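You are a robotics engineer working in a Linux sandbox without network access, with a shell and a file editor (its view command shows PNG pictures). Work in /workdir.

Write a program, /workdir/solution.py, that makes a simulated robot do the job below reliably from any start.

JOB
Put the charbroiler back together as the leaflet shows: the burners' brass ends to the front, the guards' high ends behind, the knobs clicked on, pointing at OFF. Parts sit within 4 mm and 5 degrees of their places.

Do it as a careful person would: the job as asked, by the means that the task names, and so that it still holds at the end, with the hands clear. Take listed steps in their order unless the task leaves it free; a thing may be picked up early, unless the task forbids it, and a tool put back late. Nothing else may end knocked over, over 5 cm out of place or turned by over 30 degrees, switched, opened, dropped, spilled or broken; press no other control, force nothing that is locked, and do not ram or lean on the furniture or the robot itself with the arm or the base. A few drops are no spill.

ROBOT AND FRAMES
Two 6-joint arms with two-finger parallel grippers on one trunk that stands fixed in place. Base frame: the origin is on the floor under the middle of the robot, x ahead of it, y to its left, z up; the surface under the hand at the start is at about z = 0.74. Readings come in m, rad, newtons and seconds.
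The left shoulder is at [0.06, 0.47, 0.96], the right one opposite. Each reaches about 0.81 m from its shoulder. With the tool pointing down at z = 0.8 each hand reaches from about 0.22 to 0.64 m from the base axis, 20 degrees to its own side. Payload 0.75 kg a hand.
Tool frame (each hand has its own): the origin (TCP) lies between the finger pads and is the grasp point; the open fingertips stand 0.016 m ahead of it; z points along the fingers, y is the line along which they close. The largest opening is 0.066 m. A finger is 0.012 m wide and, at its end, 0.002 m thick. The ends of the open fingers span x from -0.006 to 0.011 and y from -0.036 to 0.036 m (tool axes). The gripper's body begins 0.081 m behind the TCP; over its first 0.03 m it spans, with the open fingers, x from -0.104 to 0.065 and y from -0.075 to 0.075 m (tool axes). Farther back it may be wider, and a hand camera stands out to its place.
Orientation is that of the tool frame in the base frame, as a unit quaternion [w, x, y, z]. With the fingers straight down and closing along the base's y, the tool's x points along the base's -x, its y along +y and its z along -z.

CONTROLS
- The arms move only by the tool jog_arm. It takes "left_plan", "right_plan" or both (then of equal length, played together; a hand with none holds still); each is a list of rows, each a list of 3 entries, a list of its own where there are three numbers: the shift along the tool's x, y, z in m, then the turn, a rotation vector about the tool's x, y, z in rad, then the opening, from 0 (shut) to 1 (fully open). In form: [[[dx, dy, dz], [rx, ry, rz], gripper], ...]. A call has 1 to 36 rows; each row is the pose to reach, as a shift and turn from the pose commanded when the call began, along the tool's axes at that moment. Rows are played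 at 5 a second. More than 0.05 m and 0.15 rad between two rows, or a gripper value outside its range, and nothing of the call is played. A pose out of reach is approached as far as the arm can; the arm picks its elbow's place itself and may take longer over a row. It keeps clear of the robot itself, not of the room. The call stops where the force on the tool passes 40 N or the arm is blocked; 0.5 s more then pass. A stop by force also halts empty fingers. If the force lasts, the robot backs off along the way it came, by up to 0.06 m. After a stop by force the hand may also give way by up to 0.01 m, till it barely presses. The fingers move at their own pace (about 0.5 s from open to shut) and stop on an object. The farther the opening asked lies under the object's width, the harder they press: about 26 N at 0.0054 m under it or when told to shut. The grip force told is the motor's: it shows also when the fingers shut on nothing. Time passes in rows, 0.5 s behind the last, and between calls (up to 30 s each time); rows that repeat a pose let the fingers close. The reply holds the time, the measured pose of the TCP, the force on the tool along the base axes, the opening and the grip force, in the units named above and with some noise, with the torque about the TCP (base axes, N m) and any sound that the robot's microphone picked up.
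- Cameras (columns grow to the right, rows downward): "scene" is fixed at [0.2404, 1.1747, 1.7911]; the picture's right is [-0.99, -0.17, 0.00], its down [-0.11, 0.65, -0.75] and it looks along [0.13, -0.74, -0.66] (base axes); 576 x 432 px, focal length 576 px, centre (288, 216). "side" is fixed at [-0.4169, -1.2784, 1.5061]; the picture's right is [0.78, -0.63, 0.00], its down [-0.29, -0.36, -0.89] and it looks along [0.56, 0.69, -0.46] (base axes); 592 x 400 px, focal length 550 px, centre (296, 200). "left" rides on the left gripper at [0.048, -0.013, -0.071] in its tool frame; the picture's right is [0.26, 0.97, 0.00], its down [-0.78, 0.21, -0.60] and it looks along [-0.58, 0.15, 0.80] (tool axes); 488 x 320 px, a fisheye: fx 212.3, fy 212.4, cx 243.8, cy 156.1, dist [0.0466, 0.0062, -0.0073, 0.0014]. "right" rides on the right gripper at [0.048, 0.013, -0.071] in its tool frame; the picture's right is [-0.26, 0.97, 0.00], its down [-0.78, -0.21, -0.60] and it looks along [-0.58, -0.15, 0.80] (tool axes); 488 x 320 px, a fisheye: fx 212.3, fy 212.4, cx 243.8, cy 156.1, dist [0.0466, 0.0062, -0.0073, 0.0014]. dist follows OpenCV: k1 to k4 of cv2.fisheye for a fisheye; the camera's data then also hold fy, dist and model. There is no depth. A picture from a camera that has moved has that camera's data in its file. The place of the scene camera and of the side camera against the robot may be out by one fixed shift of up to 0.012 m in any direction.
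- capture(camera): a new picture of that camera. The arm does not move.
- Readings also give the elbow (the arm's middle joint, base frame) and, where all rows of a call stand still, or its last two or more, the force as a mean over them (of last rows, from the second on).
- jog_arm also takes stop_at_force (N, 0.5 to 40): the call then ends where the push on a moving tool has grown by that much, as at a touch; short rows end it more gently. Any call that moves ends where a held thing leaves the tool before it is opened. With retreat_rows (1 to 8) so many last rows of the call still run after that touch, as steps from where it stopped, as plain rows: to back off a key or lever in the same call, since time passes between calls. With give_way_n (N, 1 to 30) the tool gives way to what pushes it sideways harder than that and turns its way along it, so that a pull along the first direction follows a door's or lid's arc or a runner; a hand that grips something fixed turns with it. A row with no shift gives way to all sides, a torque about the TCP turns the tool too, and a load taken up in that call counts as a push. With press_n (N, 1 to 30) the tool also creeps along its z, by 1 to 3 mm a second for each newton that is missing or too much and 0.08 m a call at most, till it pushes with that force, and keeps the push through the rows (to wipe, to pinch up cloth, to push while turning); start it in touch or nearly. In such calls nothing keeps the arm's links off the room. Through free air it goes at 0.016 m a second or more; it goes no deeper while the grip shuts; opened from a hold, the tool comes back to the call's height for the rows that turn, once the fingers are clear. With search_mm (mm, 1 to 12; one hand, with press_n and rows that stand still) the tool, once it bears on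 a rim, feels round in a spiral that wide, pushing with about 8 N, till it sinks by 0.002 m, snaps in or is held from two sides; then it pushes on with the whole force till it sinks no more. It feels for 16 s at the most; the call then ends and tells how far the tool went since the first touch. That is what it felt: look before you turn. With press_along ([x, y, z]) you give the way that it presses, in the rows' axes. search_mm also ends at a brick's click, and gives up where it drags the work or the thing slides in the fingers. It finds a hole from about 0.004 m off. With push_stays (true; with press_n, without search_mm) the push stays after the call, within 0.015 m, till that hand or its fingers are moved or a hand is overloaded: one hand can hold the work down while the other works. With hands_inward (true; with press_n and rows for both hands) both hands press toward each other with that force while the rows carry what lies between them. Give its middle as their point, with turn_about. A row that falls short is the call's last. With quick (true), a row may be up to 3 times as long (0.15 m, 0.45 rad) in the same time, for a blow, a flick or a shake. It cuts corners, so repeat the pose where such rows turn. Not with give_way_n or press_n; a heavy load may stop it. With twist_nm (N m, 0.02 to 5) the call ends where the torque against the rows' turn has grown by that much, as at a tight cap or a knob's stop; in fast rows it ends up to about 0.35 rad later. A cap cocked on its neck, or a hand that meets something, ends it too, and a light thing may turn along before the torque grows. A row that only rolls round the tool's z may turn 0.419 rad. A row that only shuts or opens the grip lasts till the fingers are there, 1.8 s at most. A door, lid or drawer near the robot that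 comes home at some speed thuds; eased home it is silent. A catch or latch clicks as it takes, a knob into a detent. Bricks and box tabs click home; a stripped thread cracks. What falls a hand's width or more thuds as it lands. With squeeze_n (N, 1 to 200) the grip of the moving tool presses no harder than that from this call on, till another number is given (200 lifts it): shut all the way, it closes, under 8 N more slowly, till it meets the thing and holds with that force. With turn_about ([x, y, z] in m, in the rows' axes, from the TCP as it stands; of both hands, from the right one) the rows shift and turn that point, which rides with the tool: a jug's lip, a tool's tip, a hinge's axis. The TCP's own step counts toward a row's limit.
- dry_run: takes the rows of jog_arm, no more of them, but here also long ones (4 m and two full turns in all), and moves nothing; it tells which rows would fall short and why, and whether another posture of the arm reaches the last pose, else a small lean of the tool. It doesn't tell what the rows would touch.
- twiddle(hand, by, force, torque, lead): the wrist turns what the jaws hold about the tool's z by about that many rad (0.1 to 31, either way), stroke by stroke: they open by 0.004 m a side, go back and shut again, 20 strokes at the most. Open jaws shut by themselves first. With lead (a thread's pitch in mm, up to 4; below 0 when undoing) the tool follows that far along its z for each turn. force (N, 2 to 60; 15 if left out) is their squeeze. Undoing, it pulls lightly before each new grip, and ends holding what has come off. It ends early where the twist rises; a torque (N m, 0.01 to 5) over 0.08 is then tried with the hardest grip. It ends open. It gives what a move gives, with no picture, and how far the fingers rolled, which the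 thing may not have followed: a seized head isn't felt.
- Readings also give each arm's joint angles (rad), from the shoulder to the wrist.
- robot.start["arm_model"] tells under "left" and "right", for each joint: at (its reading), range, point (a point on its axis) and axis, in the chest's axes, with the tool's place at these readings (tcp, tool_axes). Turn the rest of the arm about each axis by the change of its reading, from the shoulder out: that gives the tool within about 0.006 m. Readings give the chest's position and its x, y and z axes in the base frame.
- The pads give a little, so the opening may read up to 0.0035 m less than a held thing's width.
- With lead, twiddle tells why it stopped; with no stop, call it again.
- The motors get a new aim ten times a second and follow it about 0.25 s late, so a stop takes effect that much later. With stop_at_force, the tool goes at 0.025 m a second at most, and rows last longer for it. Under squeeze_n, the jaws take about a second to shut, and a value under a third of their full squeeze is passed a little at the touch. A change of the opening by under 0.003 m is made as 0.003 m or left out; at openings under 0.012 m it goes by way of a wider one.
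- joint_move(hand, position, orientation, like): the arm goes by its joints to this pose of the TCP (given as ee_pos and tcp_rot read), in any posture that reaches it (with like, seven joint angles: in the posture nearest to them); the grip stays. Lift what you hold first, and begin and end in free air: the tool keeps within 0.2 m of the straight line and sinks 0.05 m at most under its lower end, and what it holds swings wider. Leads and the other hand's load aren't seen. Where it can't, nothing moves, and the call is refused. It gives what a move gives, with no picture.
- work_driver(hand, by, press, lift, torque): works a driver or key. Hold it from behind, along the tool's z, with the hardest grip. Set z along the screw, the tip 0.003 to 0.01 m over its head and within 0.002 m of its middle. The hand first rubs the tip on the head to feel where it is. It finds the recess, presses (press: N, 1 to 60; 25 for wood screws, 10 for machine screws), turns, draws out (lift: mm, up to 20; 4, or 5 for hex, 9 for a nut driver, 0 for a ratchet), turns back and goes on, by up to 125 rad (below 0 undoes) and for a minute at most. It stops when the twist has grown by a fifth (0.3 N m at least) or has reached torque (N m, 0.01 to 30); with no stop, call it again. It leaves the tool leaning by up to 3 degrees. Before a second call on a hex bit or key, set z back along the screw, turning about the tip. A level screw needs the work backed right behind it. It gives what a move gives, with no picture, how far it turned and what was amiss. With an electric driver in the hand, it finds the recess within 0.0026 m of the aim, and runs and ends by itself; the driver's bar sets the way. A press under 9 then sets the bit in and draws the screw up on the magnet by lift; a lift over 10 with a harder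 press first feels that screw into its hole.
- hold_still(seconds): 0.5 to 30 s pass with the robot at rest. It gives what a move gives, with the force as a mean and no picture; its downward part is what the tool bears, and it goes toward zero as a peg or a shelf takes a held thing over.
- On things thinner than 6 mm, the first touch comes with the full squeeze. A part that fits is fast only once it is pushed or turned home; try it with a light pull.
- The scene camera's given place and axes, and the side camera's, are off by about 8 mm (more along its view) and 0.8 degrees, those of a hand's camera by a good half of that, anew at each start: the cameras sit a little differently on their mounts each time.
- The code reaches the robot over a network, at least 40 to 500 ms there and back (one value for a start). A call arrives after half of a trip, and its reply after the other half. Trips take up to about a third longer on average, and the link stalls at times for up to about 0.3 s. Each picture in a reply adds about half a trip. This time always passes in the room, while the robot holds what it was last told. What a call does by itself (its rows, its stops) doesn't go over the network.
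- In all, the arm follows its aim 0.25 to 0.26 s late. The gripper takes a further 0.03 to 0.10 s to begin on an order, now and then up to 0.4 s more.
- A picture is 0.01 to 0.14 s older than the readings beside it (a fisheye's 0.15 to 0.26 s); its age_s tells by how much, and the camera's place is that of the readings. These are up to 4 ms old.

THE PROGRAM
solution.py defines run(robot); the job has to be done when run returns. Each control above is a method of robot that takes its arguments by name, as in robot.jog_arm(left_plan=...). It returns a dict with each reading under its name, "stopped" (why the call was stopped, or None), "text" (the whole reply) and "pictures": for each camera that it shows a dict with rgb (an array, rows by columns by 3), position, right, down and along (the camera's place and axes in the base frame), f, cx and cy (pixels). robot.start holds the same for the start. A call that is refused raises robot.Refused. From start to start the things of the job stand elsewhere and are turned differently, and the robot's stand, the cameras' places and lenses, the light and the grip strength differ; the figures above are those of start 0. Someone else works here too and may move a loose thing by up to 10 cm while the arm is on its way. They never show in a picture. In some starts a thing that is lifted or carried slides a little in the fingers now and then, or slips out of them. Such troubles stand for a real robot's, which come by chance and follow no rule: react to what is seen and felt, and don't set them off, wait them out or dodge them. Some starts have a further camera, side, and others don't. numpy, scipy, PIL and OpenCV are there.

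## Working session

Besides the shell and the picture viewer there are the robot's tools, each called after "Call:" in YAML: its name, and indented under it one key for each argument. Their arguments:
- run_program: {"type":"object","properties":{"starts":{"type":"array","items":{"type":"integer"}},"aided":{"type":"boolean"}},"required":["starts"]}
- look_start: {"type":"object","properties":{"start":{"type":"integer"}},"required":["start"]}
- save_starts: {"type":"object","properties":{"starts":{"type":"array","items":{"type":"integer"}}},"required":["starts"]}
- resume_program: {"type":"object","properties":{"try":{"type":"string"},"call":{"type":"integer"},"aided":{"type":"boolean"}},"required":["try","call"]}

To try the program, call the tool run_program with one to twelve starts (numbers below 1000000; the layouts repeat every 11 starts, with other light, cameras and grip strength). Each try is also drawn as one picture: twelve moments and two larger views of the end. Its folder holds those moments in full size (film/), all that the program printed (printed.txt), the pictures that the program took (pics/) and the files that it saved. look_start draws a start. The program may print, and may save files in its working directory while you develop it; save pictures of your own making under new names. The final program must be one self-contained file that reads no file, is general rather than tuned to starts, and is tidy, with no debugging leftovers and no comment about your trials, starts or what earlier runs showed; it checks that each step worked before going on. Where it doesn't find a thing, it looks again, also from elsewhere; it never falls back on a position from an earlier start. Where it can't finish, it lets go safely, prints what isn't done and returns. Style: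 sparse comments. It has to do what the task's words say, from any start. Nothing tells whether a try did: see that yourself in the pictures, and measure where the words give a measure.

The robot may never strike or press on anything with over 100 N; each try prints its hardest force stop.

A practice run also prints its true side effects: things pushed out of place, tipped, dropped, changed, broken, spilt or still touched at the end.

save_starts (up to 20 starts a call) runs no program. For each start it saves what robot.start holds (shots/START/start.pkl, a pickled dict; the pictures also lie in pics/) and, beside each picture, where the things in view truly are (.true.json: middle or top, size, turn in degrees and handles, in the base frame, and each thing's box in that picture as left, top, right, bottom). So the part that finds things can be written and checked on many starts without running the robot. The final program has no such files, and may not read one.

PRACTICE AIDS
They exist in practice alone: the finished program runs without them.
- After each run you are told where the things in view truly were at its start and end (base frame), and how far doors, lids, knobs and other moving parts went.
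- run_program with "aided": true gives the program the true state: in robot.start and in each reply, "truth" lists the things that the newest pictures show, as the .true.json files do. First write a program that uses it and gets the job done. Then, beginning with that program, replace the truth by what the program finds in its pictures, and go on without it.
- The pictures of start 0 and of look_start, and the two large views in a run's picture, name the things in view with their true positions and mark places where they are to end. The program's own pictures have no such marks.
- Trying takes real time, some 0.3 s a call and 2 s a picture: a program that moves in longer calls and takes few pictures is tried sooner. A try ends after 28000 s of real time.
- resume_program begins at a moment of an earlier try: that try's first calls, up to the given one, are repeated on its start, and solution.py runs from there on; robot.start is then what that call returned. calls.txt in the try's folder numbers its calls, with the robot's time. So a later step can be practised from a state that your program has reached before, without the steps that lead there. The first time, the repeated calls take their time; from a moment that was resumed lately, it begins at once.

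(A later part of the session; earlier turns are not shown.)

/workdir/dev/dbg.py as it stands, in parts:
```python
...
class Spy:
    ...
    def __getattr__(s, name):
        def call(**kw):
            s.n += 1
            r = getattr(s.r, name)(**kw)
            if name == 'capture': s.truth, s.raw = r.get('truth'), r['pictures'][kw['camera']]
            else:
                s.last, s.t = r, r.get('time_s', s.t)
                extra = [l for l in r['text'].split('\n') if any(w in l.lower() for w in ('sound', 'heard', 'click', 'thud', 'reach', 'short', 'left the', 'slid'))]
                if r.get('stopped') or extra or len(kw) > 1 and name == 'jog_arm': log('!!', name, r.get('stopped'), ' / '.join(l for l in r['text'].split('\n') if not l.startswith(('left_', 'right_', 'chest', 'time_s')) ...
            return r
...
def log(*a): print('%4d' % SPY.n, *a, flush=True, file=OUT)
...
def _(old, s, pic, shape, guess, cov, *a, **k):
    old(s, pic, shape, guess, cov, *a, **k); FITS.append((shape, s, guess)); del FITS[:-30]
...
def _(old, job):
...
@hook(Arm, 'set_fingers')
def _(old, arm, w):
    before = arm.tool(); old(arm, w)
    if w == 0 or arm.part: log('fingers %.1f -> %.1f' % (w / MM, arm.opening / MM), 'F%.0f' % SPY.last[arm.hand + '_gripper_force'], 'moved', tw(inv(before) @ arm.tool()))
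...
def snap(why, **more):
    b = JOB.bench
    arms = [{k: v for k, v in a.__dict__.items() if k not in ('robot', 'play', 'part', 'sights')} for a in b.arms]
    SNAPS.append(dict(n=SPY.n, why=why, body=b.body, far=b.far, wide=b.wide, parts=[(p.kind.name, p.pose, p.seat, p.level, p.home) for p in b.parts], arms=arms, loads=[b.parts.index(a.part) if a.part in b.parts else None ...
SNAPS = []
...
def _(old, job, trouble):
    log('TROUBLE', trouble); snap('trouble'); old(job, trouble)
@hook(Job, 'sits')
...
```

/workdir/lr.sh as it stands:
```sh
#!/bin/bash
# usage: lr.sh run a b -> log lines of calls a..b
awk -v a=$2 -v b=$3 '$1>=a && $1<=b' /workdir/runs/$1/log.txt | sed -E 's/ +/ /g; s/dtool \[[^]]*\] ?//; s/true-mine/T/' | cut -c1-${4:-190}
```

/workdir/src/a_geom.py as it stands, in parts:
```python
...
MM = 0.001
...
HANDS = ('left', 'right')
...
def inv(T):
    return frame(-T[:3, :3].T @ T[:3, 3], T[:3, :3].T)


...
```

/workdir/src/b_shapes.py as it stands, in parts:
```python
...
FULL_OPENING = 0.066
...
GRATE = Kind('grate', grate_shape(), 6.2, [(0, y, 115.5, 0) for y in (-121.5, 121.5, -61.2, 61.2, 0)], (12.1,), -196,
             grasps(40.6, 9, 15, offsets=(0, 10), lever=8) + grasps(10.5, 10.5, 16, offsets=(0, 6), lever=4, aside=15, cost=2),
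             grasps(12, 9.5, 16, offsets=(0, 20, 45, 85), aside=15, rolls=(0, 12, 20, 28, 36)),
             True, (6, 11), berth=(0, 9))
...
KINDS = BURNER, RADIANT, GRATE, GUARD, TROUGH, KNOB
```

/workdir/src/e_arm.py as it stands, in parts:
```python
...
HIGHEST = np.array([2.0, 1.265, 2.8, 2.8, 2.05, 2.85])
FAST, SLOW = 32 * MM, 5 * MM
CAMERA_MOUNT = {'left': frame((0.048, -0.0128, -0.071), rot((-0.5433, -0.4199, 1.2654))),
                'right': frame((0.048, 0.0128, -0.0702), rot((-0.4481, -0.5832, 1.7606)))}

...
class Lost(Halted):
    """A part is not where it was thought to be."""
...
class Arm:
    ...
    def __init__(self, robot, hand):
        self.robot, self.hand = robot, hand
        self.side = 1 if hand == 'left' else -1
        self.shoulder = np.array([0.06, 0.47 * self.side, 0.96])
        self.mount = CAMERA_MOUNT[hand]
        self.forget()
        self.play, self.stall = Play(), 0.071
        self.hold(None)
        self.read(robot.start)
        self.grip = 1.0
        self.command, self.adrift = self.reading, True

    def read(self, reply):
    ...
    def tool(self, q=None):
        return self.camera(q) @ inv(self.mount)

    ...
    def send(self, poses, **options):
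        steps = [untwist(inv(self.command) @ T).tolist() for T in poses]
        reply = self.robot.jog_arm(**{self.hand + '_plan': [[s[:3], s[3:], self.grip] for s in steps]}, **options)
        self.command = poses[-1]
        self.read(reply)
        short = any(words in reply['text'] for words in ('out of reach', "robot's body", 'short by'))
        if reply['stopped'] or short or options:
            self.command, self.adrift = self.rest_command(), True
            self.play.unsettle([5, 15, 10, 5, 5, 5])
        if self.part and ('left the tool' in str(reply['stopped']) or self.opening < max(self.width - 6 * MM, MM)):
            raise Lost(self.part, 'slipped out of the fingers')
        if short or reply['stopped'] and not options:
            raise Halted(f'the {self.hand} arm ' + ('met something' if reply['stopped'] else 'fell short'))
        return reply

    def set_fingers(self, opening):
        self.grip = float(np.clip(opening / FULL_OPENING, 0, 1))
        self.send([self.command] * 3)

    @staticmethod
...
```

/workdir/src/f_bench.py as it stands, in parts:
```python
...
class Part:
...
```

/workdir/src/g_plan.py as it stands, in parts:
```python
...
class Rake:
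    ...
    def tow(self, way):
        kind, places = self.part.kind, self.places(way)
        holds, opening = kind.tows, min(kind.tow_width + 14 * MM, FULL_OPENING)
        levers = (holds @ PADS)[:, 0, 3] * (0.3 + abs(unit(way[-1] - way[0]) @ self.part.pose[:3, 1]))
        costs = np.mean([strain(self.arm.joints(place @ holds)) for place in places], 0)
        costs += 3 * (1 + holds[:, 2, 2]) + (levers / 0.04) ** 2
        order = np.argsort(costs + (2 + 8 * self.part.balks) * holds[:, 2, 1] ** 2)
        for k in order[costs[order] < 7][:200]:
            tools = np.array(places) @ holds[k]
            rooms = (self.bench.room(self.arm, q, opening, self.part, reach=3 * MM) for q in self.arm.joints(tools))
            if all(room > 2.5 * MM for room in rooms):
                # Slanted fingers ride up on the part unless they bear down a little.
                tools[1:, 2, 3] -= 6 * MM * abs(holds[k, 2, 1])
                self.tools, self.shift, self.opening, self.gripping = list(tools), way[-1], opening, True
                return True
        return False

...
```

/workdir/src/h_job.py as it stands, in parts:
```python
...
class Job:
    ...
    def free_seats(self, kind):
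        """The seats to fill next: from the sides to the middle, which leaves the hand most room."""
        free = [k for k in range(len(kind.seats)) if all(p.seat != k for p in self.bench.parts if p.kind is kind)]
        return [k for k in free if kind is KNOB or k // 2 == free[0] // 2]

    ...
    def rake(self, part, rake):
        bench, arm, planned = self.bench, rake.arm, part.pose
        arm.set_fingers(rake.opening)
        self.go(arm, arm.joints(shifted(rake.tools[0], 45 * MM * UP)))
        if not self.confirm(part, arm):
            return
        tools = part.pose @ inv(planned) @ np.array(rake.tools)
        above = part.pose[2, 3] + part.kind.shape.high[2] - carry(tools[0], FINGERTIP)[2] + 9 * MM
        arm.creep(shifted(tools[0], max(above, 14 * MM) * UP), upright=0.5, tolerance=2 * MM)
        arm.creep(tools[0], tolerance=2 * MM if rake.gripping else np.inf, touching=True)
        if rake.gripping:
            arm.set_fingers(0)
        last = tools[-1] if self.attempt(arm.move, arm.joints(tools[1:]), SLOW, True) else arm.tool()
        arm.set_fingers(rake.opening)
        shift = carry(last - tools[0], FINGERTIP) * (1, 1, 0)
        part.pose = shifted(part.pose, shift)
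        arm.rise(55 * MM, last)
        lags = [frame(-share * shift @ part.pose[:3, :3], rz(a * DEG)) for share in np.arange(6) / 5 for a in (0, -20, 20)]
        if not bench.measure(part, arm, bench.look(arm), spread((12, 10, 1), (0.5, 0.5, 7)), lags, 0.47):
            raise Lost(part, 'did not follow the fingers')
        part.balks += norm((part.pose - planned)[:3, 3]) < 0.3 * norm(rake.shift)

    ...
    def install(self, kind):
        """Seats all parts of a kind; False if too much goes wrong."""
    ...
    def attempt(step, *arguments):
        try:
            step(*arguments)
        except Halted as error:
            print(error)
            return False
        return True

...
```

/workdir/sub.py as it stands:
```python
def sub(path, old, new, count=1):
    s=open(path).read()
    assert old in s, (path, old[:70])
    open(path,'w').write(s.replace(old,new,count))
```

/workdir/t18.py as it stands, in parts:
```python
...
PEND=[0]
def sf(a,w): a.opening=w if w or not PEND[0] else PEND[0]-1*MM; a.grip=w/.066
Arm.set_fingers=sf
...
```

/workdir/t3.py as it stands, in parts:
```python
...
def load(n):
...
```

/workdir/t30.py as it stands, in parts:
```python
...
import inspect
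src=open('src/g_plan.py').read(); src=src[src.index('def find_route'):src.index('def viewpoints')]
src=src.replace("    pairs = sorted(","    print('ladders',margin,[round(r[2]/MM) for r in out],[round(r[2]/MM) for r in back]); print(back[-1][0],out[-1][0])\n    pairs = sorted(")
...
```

```bash
cd /workdir && ./lr.sh 031_start52 591 604 330 | grep -v "PLAN\|RAKE grate None" | head -20; echo; ./lr.sh 031_start47 611 622 330 | grep -v "PLAN\|RAKE grate None"; sed -n 596,604p runs/031_start52/calls.txt; cat > t50.py <<'EOF'
exec(open('t19.py').read().rsplit('if __name__',1)[0])
np.set_printoptions(precision=3,suppress=True,linewidth=200)
run,a,b=sys.argv[1],int(sys.argv[2]),int(sys.argv[3])
for m in pickle.load(open('runs/%s/moves.pkl'%run,'rb')):
    if a<=m['n']<=b: print(m['n'],'q',m['q'],'goal',m['path'][-1],'c',m['c'],'F',m['force'])
for s in pickle.load(open('runs/%s/snaps.pkl'%run,'rb'))['snaps']:
    if s['why']=='halt' and a<=s['n']<=b: print('halt',s['n'],'q0',s['q0'],'q',s['arms'][1]['q'],'\n',np.array(s['path'])[:4])
EOF
python3 t50.py 031_start52 591 604
```

```text
 591 look body n696 s0.56 
 591 measure grate True n1117 s0.52 d [-1.1 0.8 0.9 1.1 -0.2 0.5] T [-0.4 0.4 -0.1] yaw 0.5
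 591 SITS grate [-1.1 0.8 0. 0. 0. 0.5] T [-0.5 0.2 0.7] yaw 0.5
 591 RAKE grate (array([-139., 15., 0.]), 0.026000000000000002, True) [37, 37, 37, 37, 37, 37]
 596 look body n0 s0.00 
 596 measure grate True n452 s0.54 d [-0.3 1.4 0. 0. 0. 0.5] T [1.6 0.3 0.2] yaw -0.1
 597 creep err [ 0.9 -0.7 0.1] [-1.1 0.3 0.1]
 601 creep err [0.7 1. 0.6] [ 0.3 -0.1 -0.1]
 602 fingers 0.0 -> 11.1 F26 moved [ 0.9 -4.8 -3.5 0.1 0.2 -0.2]
 603 !! jog_arm stopped in row 5 (right hand): the held thing left the tool; the commanded pose is now the measured one right joints allow a turn about the tool's z of: [4.189, -1.745] / stopped in row 5 (right hand): the held thing left the tool; the commanded pose is now the measured one

 611 look body n435 s0.55 
 611 measure grate True n506 s0.62 d [ 0.5 0.9 0.9 -0.4 0. 0.2] T [-1.1 1.6 -0.1] yaw -0.2
 611 SITS grate [0.5 0.9 0. 0. 0. 0.2] T [-1.1 1.7 0.7] yaw -0.2
 611 RAKE grate (array([ 5., -90., -0.]), 0.026000000000000002, True) [37, 37, 37, 37]
 615 look body n0 s0.00 
 615 measure grate True n543 s0.71 d [ 1.6 -0.8 0. 0. 0. -0.4] T [-0.8 1.1 0.2] yaw 0.0
 616 creep err [ 0.1 0.4 -0.6] [ 0.9 0.3 -0.3]
 617 creep err [-0.9 -0.9 -1.2] [ 0.8 0.5 -0.3]
 618 fingers 0.0 -> 16.2 F33 moved [-0. 1.1 -0.3 -0.2 0. 0.1]
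 619 !! jog_arm stopped in row 7 (right hand): the held thing left the tool; the commanded pose is now the measured one right joints allow a turn about the tool's z of: [1.396, -4.538] / stopped in row 7 (right hand): the held thing left the tool; the commanded pose is now the measured one
 621 creep err [-1.2 3.4 -5.8] [-0.2 0.3 0.3]
 622 look body n0 s0.00 
 622 measure grate True n374 s0.72 d [ 6.9 -2.5 0. 0. 0. 2.3] T [-0.8 1.6 0.2] yaw 0.7
 622 RAKE grate (array([ 8., -90., -0.]), 0.026000000000000002, True) [37, 37, 37, 37]
596 1372.8 s capture
597 1377.0 s jog_arm
598 1378.8 s jog_arm
599 1380.7 s jog_arm
600 1383.1 s jog_arm
601 1384.9 s jog_arm
602 1386.5 s jog_arm
603 1388.7 s jog_arm
604 1390.2 s jog_arm
593 q [ 0.131 -0.501  1.97   0.017  1.653  0.124] goal [ 0.131 -0.506  1.98   0.011  1.646  0.122] c [ 0.138 -0.521  1.971  0.013  1.655  0.119] F [6.3, 0.1, 3.2]
595 q [ 0.294  1.103  0.702 -0.34   0.721 -1.185] goal [ 0.294  1.106  0.699 -0.336  0.719 -1.196] c [ 0.296  1.101  0.672 -0.339  0.723 -1.193] F [-18.1, -5.8, 2.4]
597 q [ 0.294  1.155  0.693 -0.358  0.688 -1.189] goal [ 0.294  1.15   0.702 -0.351  0.682 -1.185] c [ 0.291  1.146  0.68  -0.355  0.686 -1.192] F [-20.2, -5.6, 2.5]
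598 q [ 0.293  1.166  0.686 -0.365  0.661 -1.168] goal [ 0.294  1.185  0.693 -0.362  0.658 -1.172] c [ 0.291  1.176  0.68  -0.36   0.657 -1.166] F [-20.9, -6.2, 12.0]
599 q [ 0.293  1.172  0.681 -0.368  0.648 -1.169] goal [ 0.293  1.188  0.686 -0.355  0.661 -1.177] c [ 0.291  1.179  0.68  -0.351  0.658 -1.177] F [11.6, 4.8, 12.4]
600 q [ 0.292  1.182  0.717 -0.356  0.62  -1.157] goal [ 0.293  1.172  0.723 -0.368  0.629 -1.161] c [ 0.291  1.16   0.716 -0.352  0.626 -1.158] F [15.7, 4.9, 1.7]
601 q [ 0.292  1.178  0.707 -0.353  0.637 -1.169] goal [ 0.292  1.182  0.698 -0.356  0.651 -1.174] c [ 0.291  1.16   0.675 -0.352  0.653 -1.176] F [-12.1, -4.3, 1.0]
halt 603 q0 [ 0.292  1.177  0.691 -0.353  0.653 -1.176] q [ 0.293  1.16   0.73  -0.354  0.637 -1.164] 
 [[ 0.312  1.048  0.992 -0.461  0.506 -1.035]
 [ 0.335  0.949  1.198 -0.579  0.422 -0.888]
 [ 0.36   0.868  1.369 -0.72   0.362 -0.717]
 [ 0.389  0.799  1.518 -0.884  0.321 -0.521]]
```

```bash
cd /workdir && cat build.sh && cat > dev/resume.py <<'EOF'


def main(robot):
    global JOB, W
    def when(run, n): return float([l.split()[1] for l in open('/workdir/runs/%s/calls.txt' % run) if l.split()[0] == str(n)][0])
    run, n = min(RESUME, key=lambda r: abs(when(*r) - robot.start['time_s']))
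    D = pickle.load(open('/workdir/runs/%s/snaps.pkl' % run, 'rb')); ALL = pickle.load(open('/workdir/runs/%s/dump.pkl' % run, 'rb'))
    S = [s for s in D['snaps'] if s['n'] == n and s['why'] in ('advance', 'trouble')][0]; W = D['W']
    robot.start = dict(robot.start, pictures={h: next(d['raw'] for d in ALL if d['hand'] == h) for h in HANDS})
    job = JOB = Job(robot); B = job.bench; B.body, B.far, B.wide = S['body'], S['far'], S['wide']
    for name, T, seat, level, home in S['parts']:
        p = Part(next(k for k in KINDS if k.name == name), T); p.seat, p.level, p.home = seat, level, home; B.parts.append(p)
    for a, d, l, more in zip(B.arms, S['arms'], S['loads'], S.get('more', [None] * 2)):
        a.__dict__.update(d); a.part = None if l is None else B.parts[l]
        if more: a.play.__dict__.update(more[0]); a.sights = more[1]
        else: a.sights = [(x['q'], x['camera'], np.linalg.inv(2 * a.SCATTER)) for x in ALL if x['hand'] == a.hand and x['n'] <= n]
        a.play.weight = a.part.kind.weight if a.part else 0
    for p, rested in zip(B.parts, S.get('rested', [])): p.rested = rested
    del ALL
    log('RESUME', run, n)
    if S.get('lost') is not None: job.attempt(job.recover, Lost(B.parts[S['lost']], 'lost'))
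    for kind in [k for k in KINDS if job.free_seats(k)][:KINDS_MORE]:
        if not job.install(kind): break
EOF
cat > rs.sh <<'EOF'
#!/bin/bash
# usage: rs.sh kinds_more run:call ...  -> debug build that resumes
k=$1; shift
{ cat dev/dbg.py; echo "KINDS_MORE = $k"; echo -n "RESUME = ["; for a in "$@"; do echo -n "('${a%%:*}', ${a##*:}), "; done; echo "]"; cat dev/resume.py; [ -f dev/extra.py ] && cat dev/extra.py; } > dev/_r.py
./build.sh dev/_r.py
EOF
chmod +x rs.sh
cat > e1.py <<'EOF'
from sub import sub
p='dev/dbg.py'
sub(p,"for a in b.arms], **more))","for a in b.arms], more=[(copy.deepcopy(a.play.__dict__), list(a.sights)) for a in b.arms], rested=[p.rested for p in b.parts], **more))")
sub(p,"log('TROUBLE', trouble); snap('trouble');","log('TROUBLE', trouble); snap('trouble', lost=job.bench.parts.index(trouble.part) if isinstance(trouble, Lost) else None);")
sub(p,'''def _(old, arm, w):
    before = arm.tool(); old(arm, w)''','''def _(old, arm, w, *a, **k):
    before = arm.tool(); old(arm, w, *a, **k)''')
sub(p,"or len(kw) > 1 and name","or 'press_n' in kw and name")
p='src/e_arm.py'
sub(p,'''        self.grip = 1.0
''','''        self.grip, self.squeeze = 1.0, FULL_SQUEEZE
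''')
sub(p,"FAST, SLOW = 32 * MM, 5 * MM\n","FAST, SLOW = 32 * MM, 5 * MM\nFULL_SQUEEZE = 200\n")
sub(p,'''        if reply['stopped'] or short or options:
''','''        if reply['stopped'] or short or pressing:
''')
sub(p,'''        short = any(words in reply['text'] for words in ('out of reach', "robot's body", 'short by'))
''','''        pressing = 'press_n' in options
        short = not pressing and any(words in reply['text'] for words in ('out of reach', "robot's body", 'short by'))
''')
sub(p,"if short or reply['stopped'] and not options:","if short or reply['stopped'] and not pressing:")
sub(p,'''    def set_fingers(self, opening):
        self.grip = float(np.clip(opening / FULL_OPENING, 0, 1))
        self.send([self.command] * 3)
''','''    def set_fingers(self, opening, squeeze=FULL_SQUEEZE):
        options = {} if squeeze == self.squeeze else {'squeeze_n': squeeze}
        self.grip, self.squeeze = float(np.clip(opening / FULL_OPENING, 0, 1)), squeeze
        self.send([self.command] * 3, **options)
''')
p='src/h_job.py'
sub(p,'''        if rake.gripping:
            arm.set_fingers(0)
''','''        if rake.gripping:
            # Slanted fingers that squeeze hard slide off.
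            arm.set_fingers(0, 8 if abs(tools[0][2, 1]) > 0.3 else FULL_SQUEEZE)
''')
sub('src/g_plan.py',"tools[1:, 2, 3] -= 6 * MM * abs(holds[k, 2, 1])","tools[1:, 2, 3] -= 9 * MM * abs(holds[k, 2, 1])")
sub('src/b_shapes.py',"rolls=(0, 12, 20, 28, 36))","rolls=(0, 12, 20, 28, 36, 42, 48))")
sub('t18.py','def sf(a,w):','def sf(a,w,*x):')
EOF
PYTHONPATH=. python3 e1.py; ./rs.sh 1 031_start52:591 031_start47:611 031_start41:654; python3 - <<'EOF'
exec(open('/workdir/off.py').read())
print(len(GRATE.tows), np.unique(np.round(np.degrees(np.arcsin(abs(GRATE.tows[:,2,1])))),return_counts=True))
EOF
```

```text
#!/bin/bash
# usage: build.sh [extra files appended for experiments]
cd /workdir; cat src/*.py "$@" > solution.py; python -c "import ast;ast.parse(open('solution.py').read())"; wc -l solution.py
2404 solution.py
2176 (array([ 0., 12., 20., 28., 36., 42., 48.]), array([280, 356, 308, 308, 308, 308, 308]))
```

```bash
cd /workdir && ls runs | tail -20 && wc -l src/* && cat rs.sh && cat dev/resume.py
```

```text
029_start41
029_start42
029_start43
029_start44
029_start45
029_start49
030_start35
030_start41
030_start43
030_start46
030_start47
030_start48
031_start41
031_start43
031_start47
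031_start50
031_start51
031_start52
031_start53
031_start54
   174 src/a_geom.py
   186 src/b_shapes.py
   215 src/c_vision.py
   101 src/d_search.py
   338 src/e_arm.py
   325 src/f_bench.py
   387 src/g_plan.py
   493 src/h_job.py
  2219 total
#!/bin/bash
# usage: rs.sh kinds_more run:call ...  -> debug build that resumes
k=$1; shift
{ cat dev/dbg.py; echo "KINDS_MORE = $k"; echo -n "RESUME = ["; for a in "$@"; do echo -n "('${a%%:*}', ${a##*:}), "; done; echo "]"; cat dev/resume.py; [ -f dev/extra.py ] && cat dev/extra.py; } > dev/_r.py
./build.sh dev/_r.py


def main(robot):
    global JOB, W
    def when(run, n): return float([l.split()[1] for l in open('/workdir/runs/%s/calls.txt' % run) if l.split()[0] == str(n)][0])
    run, n = min(RESUME, key=lambda r: abs(when(*r) - robot.start['time_s']))
    D = pickle.load(open('/workdir/runs/%s/snaps.pkl' % run, 'rb')); ALL = pickle.load(open('/workdir/runs/%s/dump.pkl' % run, 'rb'))
    S = [s for s in D['snaps'] if s['n'] == n and s['why'] in ('advance', 'trouble')][0]; W = D['W']
    robot.start = dict(robot.start, pictures={h: next(d['raw'] for d in ALL if d['hand'] == h) for h in HANDS})
    job = JOB = Job(robot); B = job.bench; B.body, B.far, B.wide = S['body'], S['far'], S['wide']
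    for name, T, seat, level, home in S['parts']:
        p = Part(next(k for k in KINDS if k.name == name), T); p.seat, p.level, p.home = seat, level, home; B.parts.append(p)
    for a, d, l, more in zip(B.arms, S['arms'], S['loads'], S.get('more', [None] * 2)):
        a.__dict__.update(d); a.part = None if l is None else B.parts[l]
        if more: a.play.__dict__.update(more[0]); a.sights = more[1]
        else: a.sights = [(x['q'], x['camera'], np.linalg.inv(2 * a.SCATTER)) for x in ALL if x['hand'] == a.hand and x['n'] <= n]
        a.play.weight = a.part.kind.weight if a.part else 0
    for p, rested in zip(B.parts, S.get('rested', [])): p.rested = rested
    del ALL
    log('RESUME', run, n)
    if S.get('lost') is not None: job.attempt(job.recover, Lost(B.parts[S['lost']], 'lost'))
    for kind in [k for k in KINDS if job.free_seats(k)][:KINDS_MORE]:
        if not job.install(kind): break
```

Call:
resume_program:
  try: "031_start52"
  call: 591
  aided: true

```text
start 52: the program ran to its end; ended at 1902 s after 214 calls; force stops 0; side effects: none; picture: runs/032_start52/film.png
truly, at the start (base frame, m): tube burner middle [0.307, 0.322, 0.752], turned 2.0 degrees; flame radiant middle [0.522, 0.364, 0.753], turned -5.0 degrees; tube burner middle [0.387, 0.345, 0.752], turned -4.0 degrees; flame radiant middle [0.604, 0.335, 0.753], turned 3.0 degrees; tube burner middle [0.449, 0.371, 0.752], turned 3.0 degrees; flame radiant middle [0.699, 0.343, 0.753], turned 6.0 degrees; cast iron grate middle [0.281, -0.293, 0.752], turned 164.0 degrees; cast iron grate middle [0.414, -0.3, 0.752], turned -3.0 degrees; cast iron grate middle [0.511, -0.307, 0.752], turned -5.0 degrees; cast iron grate middle [0.641, -0.29, 0.752],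 turned -164.0 degrees; cast iron grate middle [0.769, -0.313, 0.752], turned 9.0 degrees; splash guard middle [0.528, 0.517, 0.781], turned -90.0 degrees; splash guard middle [0.544, 0.64, 0.781], turned -130.0 degrees; grease trough middle [0.654, -0.486, 0.76], turned 176.0 degrees; gas knob middle [0.364, -0.475, 0.755], turned -72.0 degrees; gas knob middle [0.494, -0.549, 0.755], turned -112.0 degrees
truly, at the end (base frame, m): tube burner middle [0.569, -0.069, 0.802], turned -90.0 degrees; flame radiant middle [0.569, 0.129, 0.835], turned -90.0 degrees; tube burner middle [0.569, 0.13, 0.802], turned -90.0 degrees; flame radiant middle [0.569, -0.07, 0.835], turned -90.0 degrees; tube burner middle [0.57, 0.031, 0.802], turned -90.0 degrees; flame radiant middle [0.57, 0.031, 0.835], turned 90.0 degrees; cast iron grate middle [0.571, -0.092, 0.868], turned -90.0 degrees; cast iron grate middle [0.571, 0.151, 0.868], turned -90.0 degrees; cast iron grate middle [0.571, -0.031, 0.868], turned -90.0 degrees; cast iron grate middle [0.571, 0.09, 0.868], turned -89.0 degrees; cast iron grate middle [0.795, -0.314, 0.752], turned 11.0 degrees; splash guard middle [0.528, 0.517, 0.781], turned -90.0 degrees; splash guard middle [0.544, 0.64, 0.781], turned -130.0 degrees; grease trough middle [0.654, -0.486, 0.76], turned 176.0 degrees; gas knob middle [0.364, -0.475, 0.755], turned -72.0 degrees; gas knob middle [0.494, -0.549, 0.755], turned -112.0 degrees
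the right arm met something
the right arm met something
the right arm met something
the right arm met something
the right arm met something
the right arm met something
the right arm met something
the right arm met something
the right arm met something
the right arm met something
the right arm met something
the right arm met something
the right arm met something
the right arm met something
no grate can be taken
no grate can be taken
no grate can be taken
no grate can be taken
no grate can be taken
no grate can be taken
no grate can be taken
no grate can be taken
no grate can be taken
no grate can be taken
seated 334000 calls 214 sim 1902 cpu 109
```

```bash
cd /workdir && cat src/h_job.py
```

```text
# ---------------------------------------------------------------- the job

# Hand poses as x, y (to the hand's own side), z, yaw and forward lean.
PARK = (0.26, 0.50, 1.08, 0, 0)
SURVEY = ((0.33, 0.14, 1.06, -50, 0), (0.44, 0.10, 1.08, 0, 10), (0.30, 0.20, 1.06, -20, -10),
          (0.36, 0.36, 1.08, -95, 5), (0.56, 0.34, 1.08, 0, 15), (0.42, 0.38, 1.08, 0, 0),
          (0.28, 0.40, 1.08, 0, -15), (0.30, 0.62, 1.08, 0, -5), (0.48, 0.62, 1.08, 0, 10), (0.60, 0.46, 1.08, 0, 15))
FARTHER = ((0.66, 0.50, 1.03, -20, 25), (0.67, 0.36, 1.05, 0, 30), (0.62, 0.22, 1.07, 10, 30),
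           (0.45, 0.45, 1.0, 60, 0), (0.36, 0.55, 1.0, -60, 0), (0.30, 0.28, 1.02, 40, -10))


def posture(arm, x, y, z, yaw, lean):
    return arm.joints(frame((x, y * arm.side, z), rz(yaw * arm.side * DEG) @ ry(-lean * DEG) @ DOWN))


class Job:
    def __init__(self, robot):
        self.bench = Bench(robot)

    def holder(self):
        return next((arm for arm in self.bench.arms if arm.part), None)

    def loose(self, kind):
        return [part for part in self.bench.parts if part.kind is kind and part.seat is None]

    def free_seats(self, kind):
        """The seats to fill next: from the sides to the middle, which leaves the hand most room."""
        free = [k for k in range(len(kind.seats)) if all(p.seat != k for p in self.bench.parts if p.kind is kind)]
        return [k for k in free if kind is KNOB or k // 2 == free[0] // 2]

    def first_step(self, part, *options):
        """How the first workable plan begins. Each option gives the seats to aim for and the slack in mm."""
        plans = (Plan(self.bench, part, seats, slack * MM) for seats, slack in options)
        return next((plan.steps[0] for plan in plans if plan.steps), None)

    # getting about

    def travel(self, arm, q):
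        arm.anchor()
        if q[1] < arm.q[1] - 0.03:
            arm.heave()
        arm.move(find_route(self.bench, arm, q))

    def park(self, arm):
        if norm(arm.q - posture(arm, *PARK)) > 0.3:
            self.travel(arm, posture(arm, *PARK))

    def go(self, arm, q):
        for other in self.bench.arms:
            if other is not arm:
                self.park(other)
        self.travel(arm, q)

    # finding things

    def survey(self):
        bench, albums = self.bench, {}
        for arm in bench.arms:
            arm.anchor()
            arm.move([posture(arm, *PARK)])
        guesses = bench.guess_body()[:5]
        for arm in bench.arms:
            shots = albums[arm] = []
            for place in SURVEY:
                arm.move([posture(arm, *place)])
                shots.append((arm.q, bench.capture(arm.hand)))
            arm.move([posture(arm, *PARK)])
            bench.find_mount(arm, [pic for _, pic in shots[:4]])
            for _, pic in shots:
                bench.hide_fingers(pic, arm)
            if not any(bench.adopt(arm, shots, body) for body in guesses):
                raise Halted('the charbroiler was not found')
            guesses = [bench.body]
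        bench.recentre()
        views = [view for album in albums.items() for view in bench.views_of(*album)]
        bench.search_table(views)
        if any(map(bench.missing, KINDS)):
            bench.search_table(views + self.tour(self.stops(FARTHER)))
        bench.set_bounds()

    def stops(self, places):
        return [(arm, posture(arm, *place)) for arm in self.bench.arms for place in places]

    def tour(self, stops):
        views = []
        for arm, q in stops:
            if arm.grip < 1:
                arm.set_fingers(FULL_OPENING)
            if self.attempt(self.go, arm, q):
                views.append(self.bench.look(arm))
        return views

    def look_for(self, lost):
        """Finds a lost part again: from close by and the nearest stops, then from everywhere."""
        bench, near, kind = self.bench, lost.pose[:3, 3], lost.kind
        arm = min(bench.arms, key=lambda arm: norm(arm.tool()[:3, 3] - near))
        lost.pose, stops = bench.fallen(lost), self.stops(SURVEY + FARTHER)
        views = [] if lost.pose[2, 3] < TABLE + 0.02 else self.tour((arm, q) for q in viewpoints(bench, arm, lost)[:2])
        bench.parts.remove(lost)
        known = list(bench.parts)
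        order = np.argsort([norm(carry(arm.tool(q), np.array([-0.1, 0, 0.28])) - near) for arm, q in stops])
        for numbers in (order[:5], order[5:]):
            if bench.missing(kind):
                views += self.tour(stops[k] for k in sorted(numbers))
                bench.search_near(views, lost)
        if bench.missing(kind):
            bench.search_table(views)
        if bench.missing(kind) and lost.pose[2, 3] > TABLE + 0.02:
            raise Missing(f'a {kind.name} may lie unseen on the charbroiler')
        for part in bench.parts:
            if part not in known and part.kind is kind:
                part.fresh, part.spoilt = True, lost.spoilt

    def inspect(self, part, arm):
        """A look at the part below the hand. A guard shows only its edge from there."""
        if part.kind is GUARD:
            self.go(arm, viewpoints(self.bench, arm, part)[0])
        return self.bench.look(arm)

    def confirm(self, part, arm):
        """Looks at a part before touching it; False if it lies so differently that the plan must change.
        One close look cannot tell how far a long part has been moved, so such a part is searched for anew."""
        planned, kind, variants = part.pose, part.kind, [np.eye(4)]
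        suspect = part.level and not part.fresh
        if kind is KNOB and part.level:
            variants = [frame(R=rz(a * DEG)) for a in range(0, 360, 45)]
        elif suspect:
            variants += [frame((x * MM, 0, 0)) for x in both_ways((25, 50, 75, 100))]
        doubt = spread((10, 10, 1), (0.5, 0.5, 20 if kind is KNOB else 4)) if part.level else spread(1.5, 1)
        least, bias, here = 0.4 if part.level else 0.3, 1.5 if kind is KNOB else 5, arm.q
        found = self.bench.measure(part, arm, self.inspect(part, arm), doubt, variants, least, bias)
        moved = np.abs(kind.misfit(part.pose, planned)).max() > 8 * MM
        if not found or moved and suspect and kind is not KNOB:
            raise Lost(part, 'is not where it was seen')
        if kind is GUARD and not moved:
            self.go(arm, here)
        return not moved

    # taking

    def fetch(self, kind):
        """Takes the handiest loose part, or draws one closer."""
        bench = self.bench
        awkward = {part: min(strain(arm.joints(part.pose @ kind.grasps)).min() for arm in bench.arms)
                   for part in self.loose(kind)}
        parts = sorted(awkward, key=lambda part: (part.on_table(), awkward[part]))
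        if not parts[0].on_table():
            parts = parts[:1]
        for limit, slack in ((1.5 if kind in (GRATE, RADIANT) else 6, 0), (np.inf, 0), (np.inf, 3)):
            for part in parts:
                drawing = limit < np.inf and part.on_table() and kind is not KNOB
                direct = not drawing or awkward[part] <= limit or part.balks
                stance = direct and self.first_step(part, (self.free_seats(kind), slack))
                if stance:
                    return self.carry_out(self.take, part, stance)
                rake = Rake(bench, part) if drawing else None
                if rake and rake.tools:
                    return self.rake(part, rake)
        raise Halted(f'no {kind.name} can be taken')

    def take(self, part, stance):
        bench, arm, kind = self.bench, stance.arm, part.kind
        relative = inv(part.pose) @ stance.pose @ stance.grasp
        goal = lambda height: shifted(part.pose @ relative, height * way_out(part.pose @ relative))
        arm.set_fingers(stance.opening)
        self.go(arm, arm.joints(shifted(goal(0), stance.hover * UP)))
        if not self.confirm(part, arm):
            return
        above = kind.shape.high[2] - carry(relative, FINGERTIP)[2] + 9 * MM
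        arm.creep(goal(above))
        if not bench.measure(part, arm, bench.look(arm), spread((2, 2, 1), (0.5, 0.5, 6 if kind is KNOB else 1)), least=0.37):
            raise Lost(part, 'is not where it was seen')
        arm.creep(goal(above - 5 * MM), upright=0.5, tolerance=MM)
        arm.creep(goal(0), tolerance=1.2 * MM, touching=True)
        if arm.tool()[2, 3] - goal(0)[2, 3] > 4 * MM:
            raise Halted(f'the fingers did not get down beside a {kind.name}')
        arm.set_fingers(0)
        if abs(arm.opening - stance.width) > 5.5 * MM or arm.opening < MM:
            arm.set_fingers(stance.opening)
            raise Halted(f'the fingers missed a {kind.name}')
        gripped, lift = goal(0), [goal(12 * MM), shifted(goal(0), stance.hover * UP)]
        part.rested, part.home, part.fresh = part.pose, part.pose if part.on_table() else part.home, False
        miss = untwist(inv(arm.tool()) @ gripped) * (1, 0, 1, 0, 1, 0)
        arm.hold(part, twist(miss) @ inv(stance.grasp), stance.width)
        for tool in lift:
            arm.creep(tool)
        bench.look(arm)
        sunk = max(arm.slip()[2], 0)
        if arm.load_support < 0.25 or sunk > 4 * MM or kind in (BURNER, GRATE) and differs(arm.held, arm.taken, 10, 8):
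            arm.creep(shifted(gripped, sunk * UP), touching=True)
            self.let_go(arm, stance, part.rested)
            raise Lost(part, 'does not hang right in the fingers')

    def rake(self, part, rake):
        bench, arm, planned = self.bench, rake.arm, part.pose
        arm.set_fingers(rake.opening)
        self.go(arm, arm.joints(shifted(rake.tools[0], 45 * MM * UP)))
        if not self.confirm(part, arm):
            return
        tools = part.pose @ inv(planned) @ np.array(rake.tools)
        above = part.pose[2, 3] + part.kind.shape.high[2] - carry(tools[0], FINGERTIP)[2] + 9 * MM
        arm.creep(shifted(tools[0], max(above, 14 * MM) * UP), upright=0.5, tolerance=2 * MM)
        arm.creep(tools[0], tolerance=2 * MM if rake.gripping else np.inf, touching=True)
        if rake.gripping:
            # Slanted fingers that squeeze hard slide off.
            arm.set_fingers(0, 8 if abs(tools[0][2, 1]) > 0.3 else FULL_SQUEEZE)
        last = tools[-1] if self.attempt(arm.move, arm.joints(tools[1:]), SLOW, True) else arm.tool()
        arm.set_fingers(rake.opening)
        shift = carry(last - tools[0], FINGERTIP) * (1, 1, 0)
        part.pose = shifted(part.pose, shift)
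        arm.rise(55 * MM, last)
        lags = [frame(-share * shift @ part.pose[:3, :3], rz(a * DEG)) for share in np.arange(6) / 5 for a in (0, -20, 20)]
        if not bench.measure(part, arm, bench.look(arm), spread((12, 10, 1), (0.5, 0.5, 7)), lags, 0.47):
            raise Lost(part, 'did not follow the fingers')
        part.balks += norm((part.pose - planned)[:3, 3]) < 0.3 * norm(rake.shift)

    # putting

    @staticmethod
    def lead(stance, pose, **options):
        stance.arm.creep(stance.eased(pose) @ inv(stance.arm.held), pose[:3, 3], touching=True, **options)

    def line_up(self, stance, pose, tolerance):
        arm, part = stance.arm, stance.arm.part
        for _ in range(4):
            arm.creep(stance.eased(pose) @ inv(arm.held), pose[:3, 3], 0.4, tolerance)
            self.bench.look(arm)
            if arm.wrenched():
                raise Halted(f'a {part.kind.name} met something on its way')
            if differs(stance.eased(pose), pose, 1, 8):
                raise Halted(f'a {part.kind.name} has swung in the fingers')
            if np.abs(part.kind.misfit(part.pose, stance.eased(pose)) * (1, 1, 0.4)).max() < 1.2 * tolerance:
                break

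    def watch(self, arm):
        """Has the other hand look from the side at how the load hangs."""
        bench, other = self.bench, next(other for other in self.bench.arms if other is not arm)
        q = side_view(bench, other, arm.part)
        if norm(q - other.q) > 0.3:
            other.set_fingers(FULL_OPENING)
            self.travel(other, q)
        bench.measure_across(arm, bench.look(other))

    def square_up(self, stance, seat):
        """Leads a guard, its front a little low, against the back plate, which sets it level and shows where it lies."""
        arm, at = stance.arm, lambda back: seat @ frame((back * MM, 0, 35 * MM), ry(-2 * DEG))
        self.line_up(stance, at(-7), 1.5 * MM)
        for pose in map(at, (8, 13, 18)):
            self.lead(stance, pose)
            if (inv(pose) @ arm.part.pose)[0, 3] < -3 * MM:
                break
        lying, pads = inv(seat) @ arm.part.pose, frame((inv(seat) @ arm.tool() @ PADS)[:3, 3])
        lying = pads @ frame(R=ry(np.arcsin(lying[2, 0]))) @ inv(pads) @ lying
        lying[0, 3] = 1.5 * MM
        arm.hold(arm.part, inv(arm.tool()) @ seat @ lying, arm.width)

    def hang(self, stance):
        """Sets the raised leg of a tilted guard on its wall, and slides it across until it drops astride."""
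        axes = stance.spot.pose[:3, :3] * (1, np.sign(stance.pose[2, 1]), 1)
        at = lambda *offset: shifted(stance.pose, axes @ offset * MM)
        self.square_up(stance, at(0, -3, 0))
        self.lead(stance, at(2, -4, 20))
        self.line_up(stance, at(0, -4, 17), MM)
        for pose in (at(0.5, -4, 8), at(0.5, 4, 8), at(1, 2, -1)):
            self.lead(stance, pose)
        self.bench.look(stance.arm)
        self.watch(stance.arm)
        if GUARD.misfit(stance.arm.part.pose, stance.pose)[:, 2].max() > 7 * MM:
            raise Halted('a guard caught on its wall')

    def passes(self, stance, gate, at):
        """Whether the load gets below a gate at the given depth. Where it catches, it is rubbed sideways."""
        arm, part = stance.arm, stance.arm.part

        def caught():
            self.bench.look(arm)
            return part.kind.misfit(part.pose, stance.pose)[:, 2].max() > gate - 3.5 * MM or arm.wrenched()

        def sunk(aside):
            droop = abs(stance.eased(at(aside))[2, 0]) * part.kind.shape.high[0]
            return shifted(at(aside), -np.clip(droop, 0, max(gate - 9 * MM, 0)) * UP)

        self.lead(stance, sunk(0))
        if gate < 4 * MM or not caught():
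            return True
        off = (part.kind.ends(part.pose) - part.kind.ends(at(0))) @ stance.spot.pose[:3, :3]
        toward, relief = -np.sign(off[off[:, 2].argmax(), 1]), max((part.pose - sunk(0))[2, 3] - 2.5 * MM, 0)
        for aside in (6 * toward, -5 * toward):
            self.lead(stance, shifted(sunk(aside), relief * UP))
            if part.pose[2, 3] < sunk(0)[2, 3] + relief + MM:
                break
        self.lead(stance, sunk(0))
        return not caught()

    def tuck(self, stance, gate):
        """Lowers one end past its guide first and slides it to the wall, so that the other end clears its own.
        Pushing on the wall drives the soft arm sideways, which the aim allows for. Gives the shift that centres the load."""
        arm, seat, kind = stance.arm, stance.spot.pose, stance.arm.part.kind
        inward = 3.5 * np.sign(kind.berths[stance.spot.seat][1])
        at = lambda back, aside, up, pitch: (
            seat @ frame(np.array([way * back, aside + inward, up]) * MM + gate * UP, ry(way * pitch * DEG)) @ inv(seat) @ stance.pose)
        way, tilt = 1, 2.5 * arm.can_lift(arm.q)
        for push in (4, 5.5, 7):
            self.line_up(stance, at(-4, 0, 9, tilt), 1.5 * MM)
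            lying = arm.part.pose[:3, 0]
            if way * lying[2] * (lying @ seat[:3, 0]) > 1.5 * DEG:
                way = -way
                self.lead(stance, at(-4, 0, 9, tilt))
            self.lead(stance, at(-4, 0, -5, tilt))
            self.lead(stance, at(push, 0.8 * (push - 1.5) * way * arm.side, -5, tilt))
            back = np.clip(way * (inv(seat) @ arm.part.pose)[0, 3] / MM + 0.5, push - 4.5, push - 1.5)
            self.lead(stance, at(back, 0, -5, tilt), upright=0.4, tolerance=1.5 * MM)
            if self.passes(stance, gate, lambda aside: at(back, aside, -9.5, 0)):
                return np.clip((inv(seat) @ arm.part.pose)[0, 3] - way * 1.5 * MM, -3 * MM, 3 * MM) * seat[:3, 0]
        raise Halted(f'a {kind.name} keeps catching at an end')

    def thread(self, stance, gate):
        """Lowers the load between two cheeks."""
        arm, kind, held, along = stance.arm, stance.arm.part.kind, stance.arm.held, 0
        at = lambda height, aside: shifted(stance.approach(kind, height), stance.spot.pose[:3, 1] * aside * MM + stance.pose[:3, 0] * along)
        for _ in range(3):
            self.line_up(stance, at(gate + 4 * MM, 0), 0.8 * MM)
            if self.passes(stance, gate, lambda aside: at(max(gate - 9 * MM, -MM), aside)):
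                return
            if differs(arm.held, held, 8, 10):
                break
            misfit = kind.misfit(arm.part.pose, stance.pose)
            along += np.clip(0.3 * (misfit[0, 2] - misfit[1, 2]), -2 * MM, 2 * MM) * (kind is TROUGH)
        raise Halted(f'a {kind.name} keeps catching at a side')

    def lower(self, stance):
        """Lowers the load through each guide of its seat."""
        kind = stance.arm.part.kind
        raised = carry(stance.pose, kind.shape.corners)[:, 2].min() - stance.spot.pose[2, 3]
        for k, gate in enumerate(kind.gates - raised):
            if k == 0 and kind is not TROUGH:
                stance.pose = shifted(stance.pose, self.tuck(stance, gate))
            elif gate > MM:
                self.thread(stance, gate)
            else:
                return self.line_up(stance, stance.pose, 0.8 * MM)
        if kind is GRATE:
            self.lead(stance, shifted(stance.pose, 3 * MM * UP), upright=0.4, tolerance=0.8 * MM)
        self.lead(stance, stance.pose)

    def press_on(self, stance):
        """Sets a knob on its stem and pushes until it snaps home."""
        arm, seat = stance.arm, stance.pose
        for force, search in ((20, 3), (26, 5), (30, 7)):
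            if arm.part.pose[2, 3] > seat[2, 3] + 5 * MM or force == 30:
                self.line_up(stance, shifted(seat, (KNOB.gates[0] + 3 * MM) * UP), 0.7 * MM)
            reply = arm.send([arm.command] * 4, press_n=force, press_along=(-arm.tool()[2, :3]).tolist(), search_mm=search)
            self.bench.look(arm)
            if 'snap' in reply['text'].partition('heard')[2]:
                return
        raise Halted('a knob does not snap onto its stem')

    def put(self, part, stance):
        bench, arm, seat, kind = self.bench, stance.arm, stance.spot.seat, part.kind
        self.go(arm, arm.joints(stance.approach(kind, stance.hover) @ inv(arm.held)))
        bench.look(arm)
        if kind is GUARD and seat is not None:
            self.watch(arm)
        if differs(arm.held, inv(stance.grasp), 4, 4):
            return
        stance.find_leeway(bench)
        if seat is None:
            self.line_up(stance, shifted(stance.pose, 9 * MM * UP), 2 * MM)
            self.lead(stance, stance.pose, tolerance=1.5 * MM)
        else:
            {KNOB: self.press_on, GUARD: self.hang}.get(kind, self.lower)(stance)
        self.let_go(arm, stance, min((stance.spot.pose @ turn for turn in kind.turns), key=lambda T: norm(T - stance.pose)))
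        part.level = seat is None
        if seat is None:
            if not bench.measure(part, arm, self.inspect(part, arm), spread((4, 4, 1), (0.5, 0.5, 4))):
                raise Lost(part, 'is not where it was set down')
        elif self.sits(part, arm):
            part.seat = seat

    @staticmethod
    def let_go(arm, stance, pose):
        arm.part.pose, tool = pose, arm.tool()
        arm.hold(None)
        arm.set_fingers(stance.opening)
        arm.rise(25 * MM, tool)
        arm.rise(max(stance.hover, 45 * MM), tool)

    def sits(self, part, arm):
        """Whether a part that has been let go over its seat lies in it."""
        bench, kind, wanted = self.bench, part.kind, part.pose
        for q in viewpoints(bench, arm, part)[:2]:
            self.go(arm, q)
            part.pose = wanted
            if bench.measure(part, arm, bench.look(arm), spread((2, 2.5, 1.5), (4, 1, 1.2)), kind.perches(), 0.28):
                if np.abs(kind.misfit(part.pose, wanted)).max() < 3.4 * MM and not differs(part.pose, wanted, 3.6, 4.5):
                    part.pose = levelled(part.pose, wanted[2, 3])
                    return True
        return False

    # the whole

    def recover(self, trouble):
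        """Gets the hands back into free air, and finds a lost part again."""
        bench = self.bench
        for arm in bench.arms:
            if isinstance(trouble, Lost) and arm.part is trouble.part:
                arm.hold(None)
            if arm.tool()[2, 3] < 1.0:
                self.attempt(arm.rise, 45 * MM)
        if isinstance(trouble, Lost):
            self.look_for(trouble.part)

    def carry_out(self, step, part, stance):
        """A grasp with which a step fails is shunned for such steps in later plans."""
        try:
            step(part, stance)
        except Halted:
            part.spoilt.append((stance.arm, stance.grasp, None if step == self.take else stance.spot.seat is not None))
            raise

    def advance(self, kind):
        holder = self.holder()
        if holder:
            part, seats = holder.part, self.free_seats(kind)
            stance = self.first_step(part, (seats, 0), ([], 0), (seats, 3), ([], 5))
            if stance:
                return self.carry_out(self.put, part, stance)
            self.set_down(holder)
            if not self.bench.measure(part, holder, self.bench.look(holder), spread((4, 4, 6), (10, 3, 3))):
                raise Lost(part, 'is not where it was set down')
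        elif self.loose(kind):
            self.fetch(kind)
        else:
            self.bench.search_table(self.tour(self.stops(SURVEY + FARTHER)))
            if not self.loose(kind):
                raise Missing(f'a {kind.name} is missing')

    def install(self, kind):
        """Seats all parts of a kind; False if too much goes wrong."""
        setbacks, trouble = 0, None
        for _ in range(20 + 10 * len(kind.seats)):
            try:
                if trouble:
                    pending, trouble = trouble, None
                    self.recover(pending)
                self.advance(kind)
            except Halted as error:
                print(error)
                setbacks, trouble = setbacks + 1, error
            if not self.free_seats(kind) or setbacks > 9 or isinstance(trouble, Missing):
                break
        return not self.free_seats(kind)

    def set_down(self, arm):
        """Lowers the load straight down until it bears, and lets go."""
        part = arm.part
        self.attempt(arm.creep, shifted(self.bench.fallen(part), -MM * UP) @ inv(arm.held))
        part.level = False
        arm.hold(None)
        arm.set_fingers(arm.opening + 8 * MM)
        arm.rise(60 * MM)

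    def free_hand(self, arm):
        stance = arm.part and self.first_step(arm.part, ([], 0), ([], 5))
        if stance:
            self.attempt(self.put, arm.part, stance)
        if arm.part:
            self.set_down(arm)

    @staticmethod
    def attempt(step, *arguments):
        try:
            step(*arguments)
        except Halted as error:
            print(error)
            return False
        return True

    def run(self):
        if self.attempt(self.survey):
            all(map(self.install, KINDS))
            for arm in self.bench.arms:
                self.attempt(self.free_hand, arm)
            for arm in self.bench.arms:
                self.attempt(self.park, arm)
        left = [f'{kind.name}s' for kind in KINDS if self.free_seats(kind)]
        print('not done: ' + ', '.join(left) if left else 'all parts are in place')


def run(robot):
    Job(robot).run()
```

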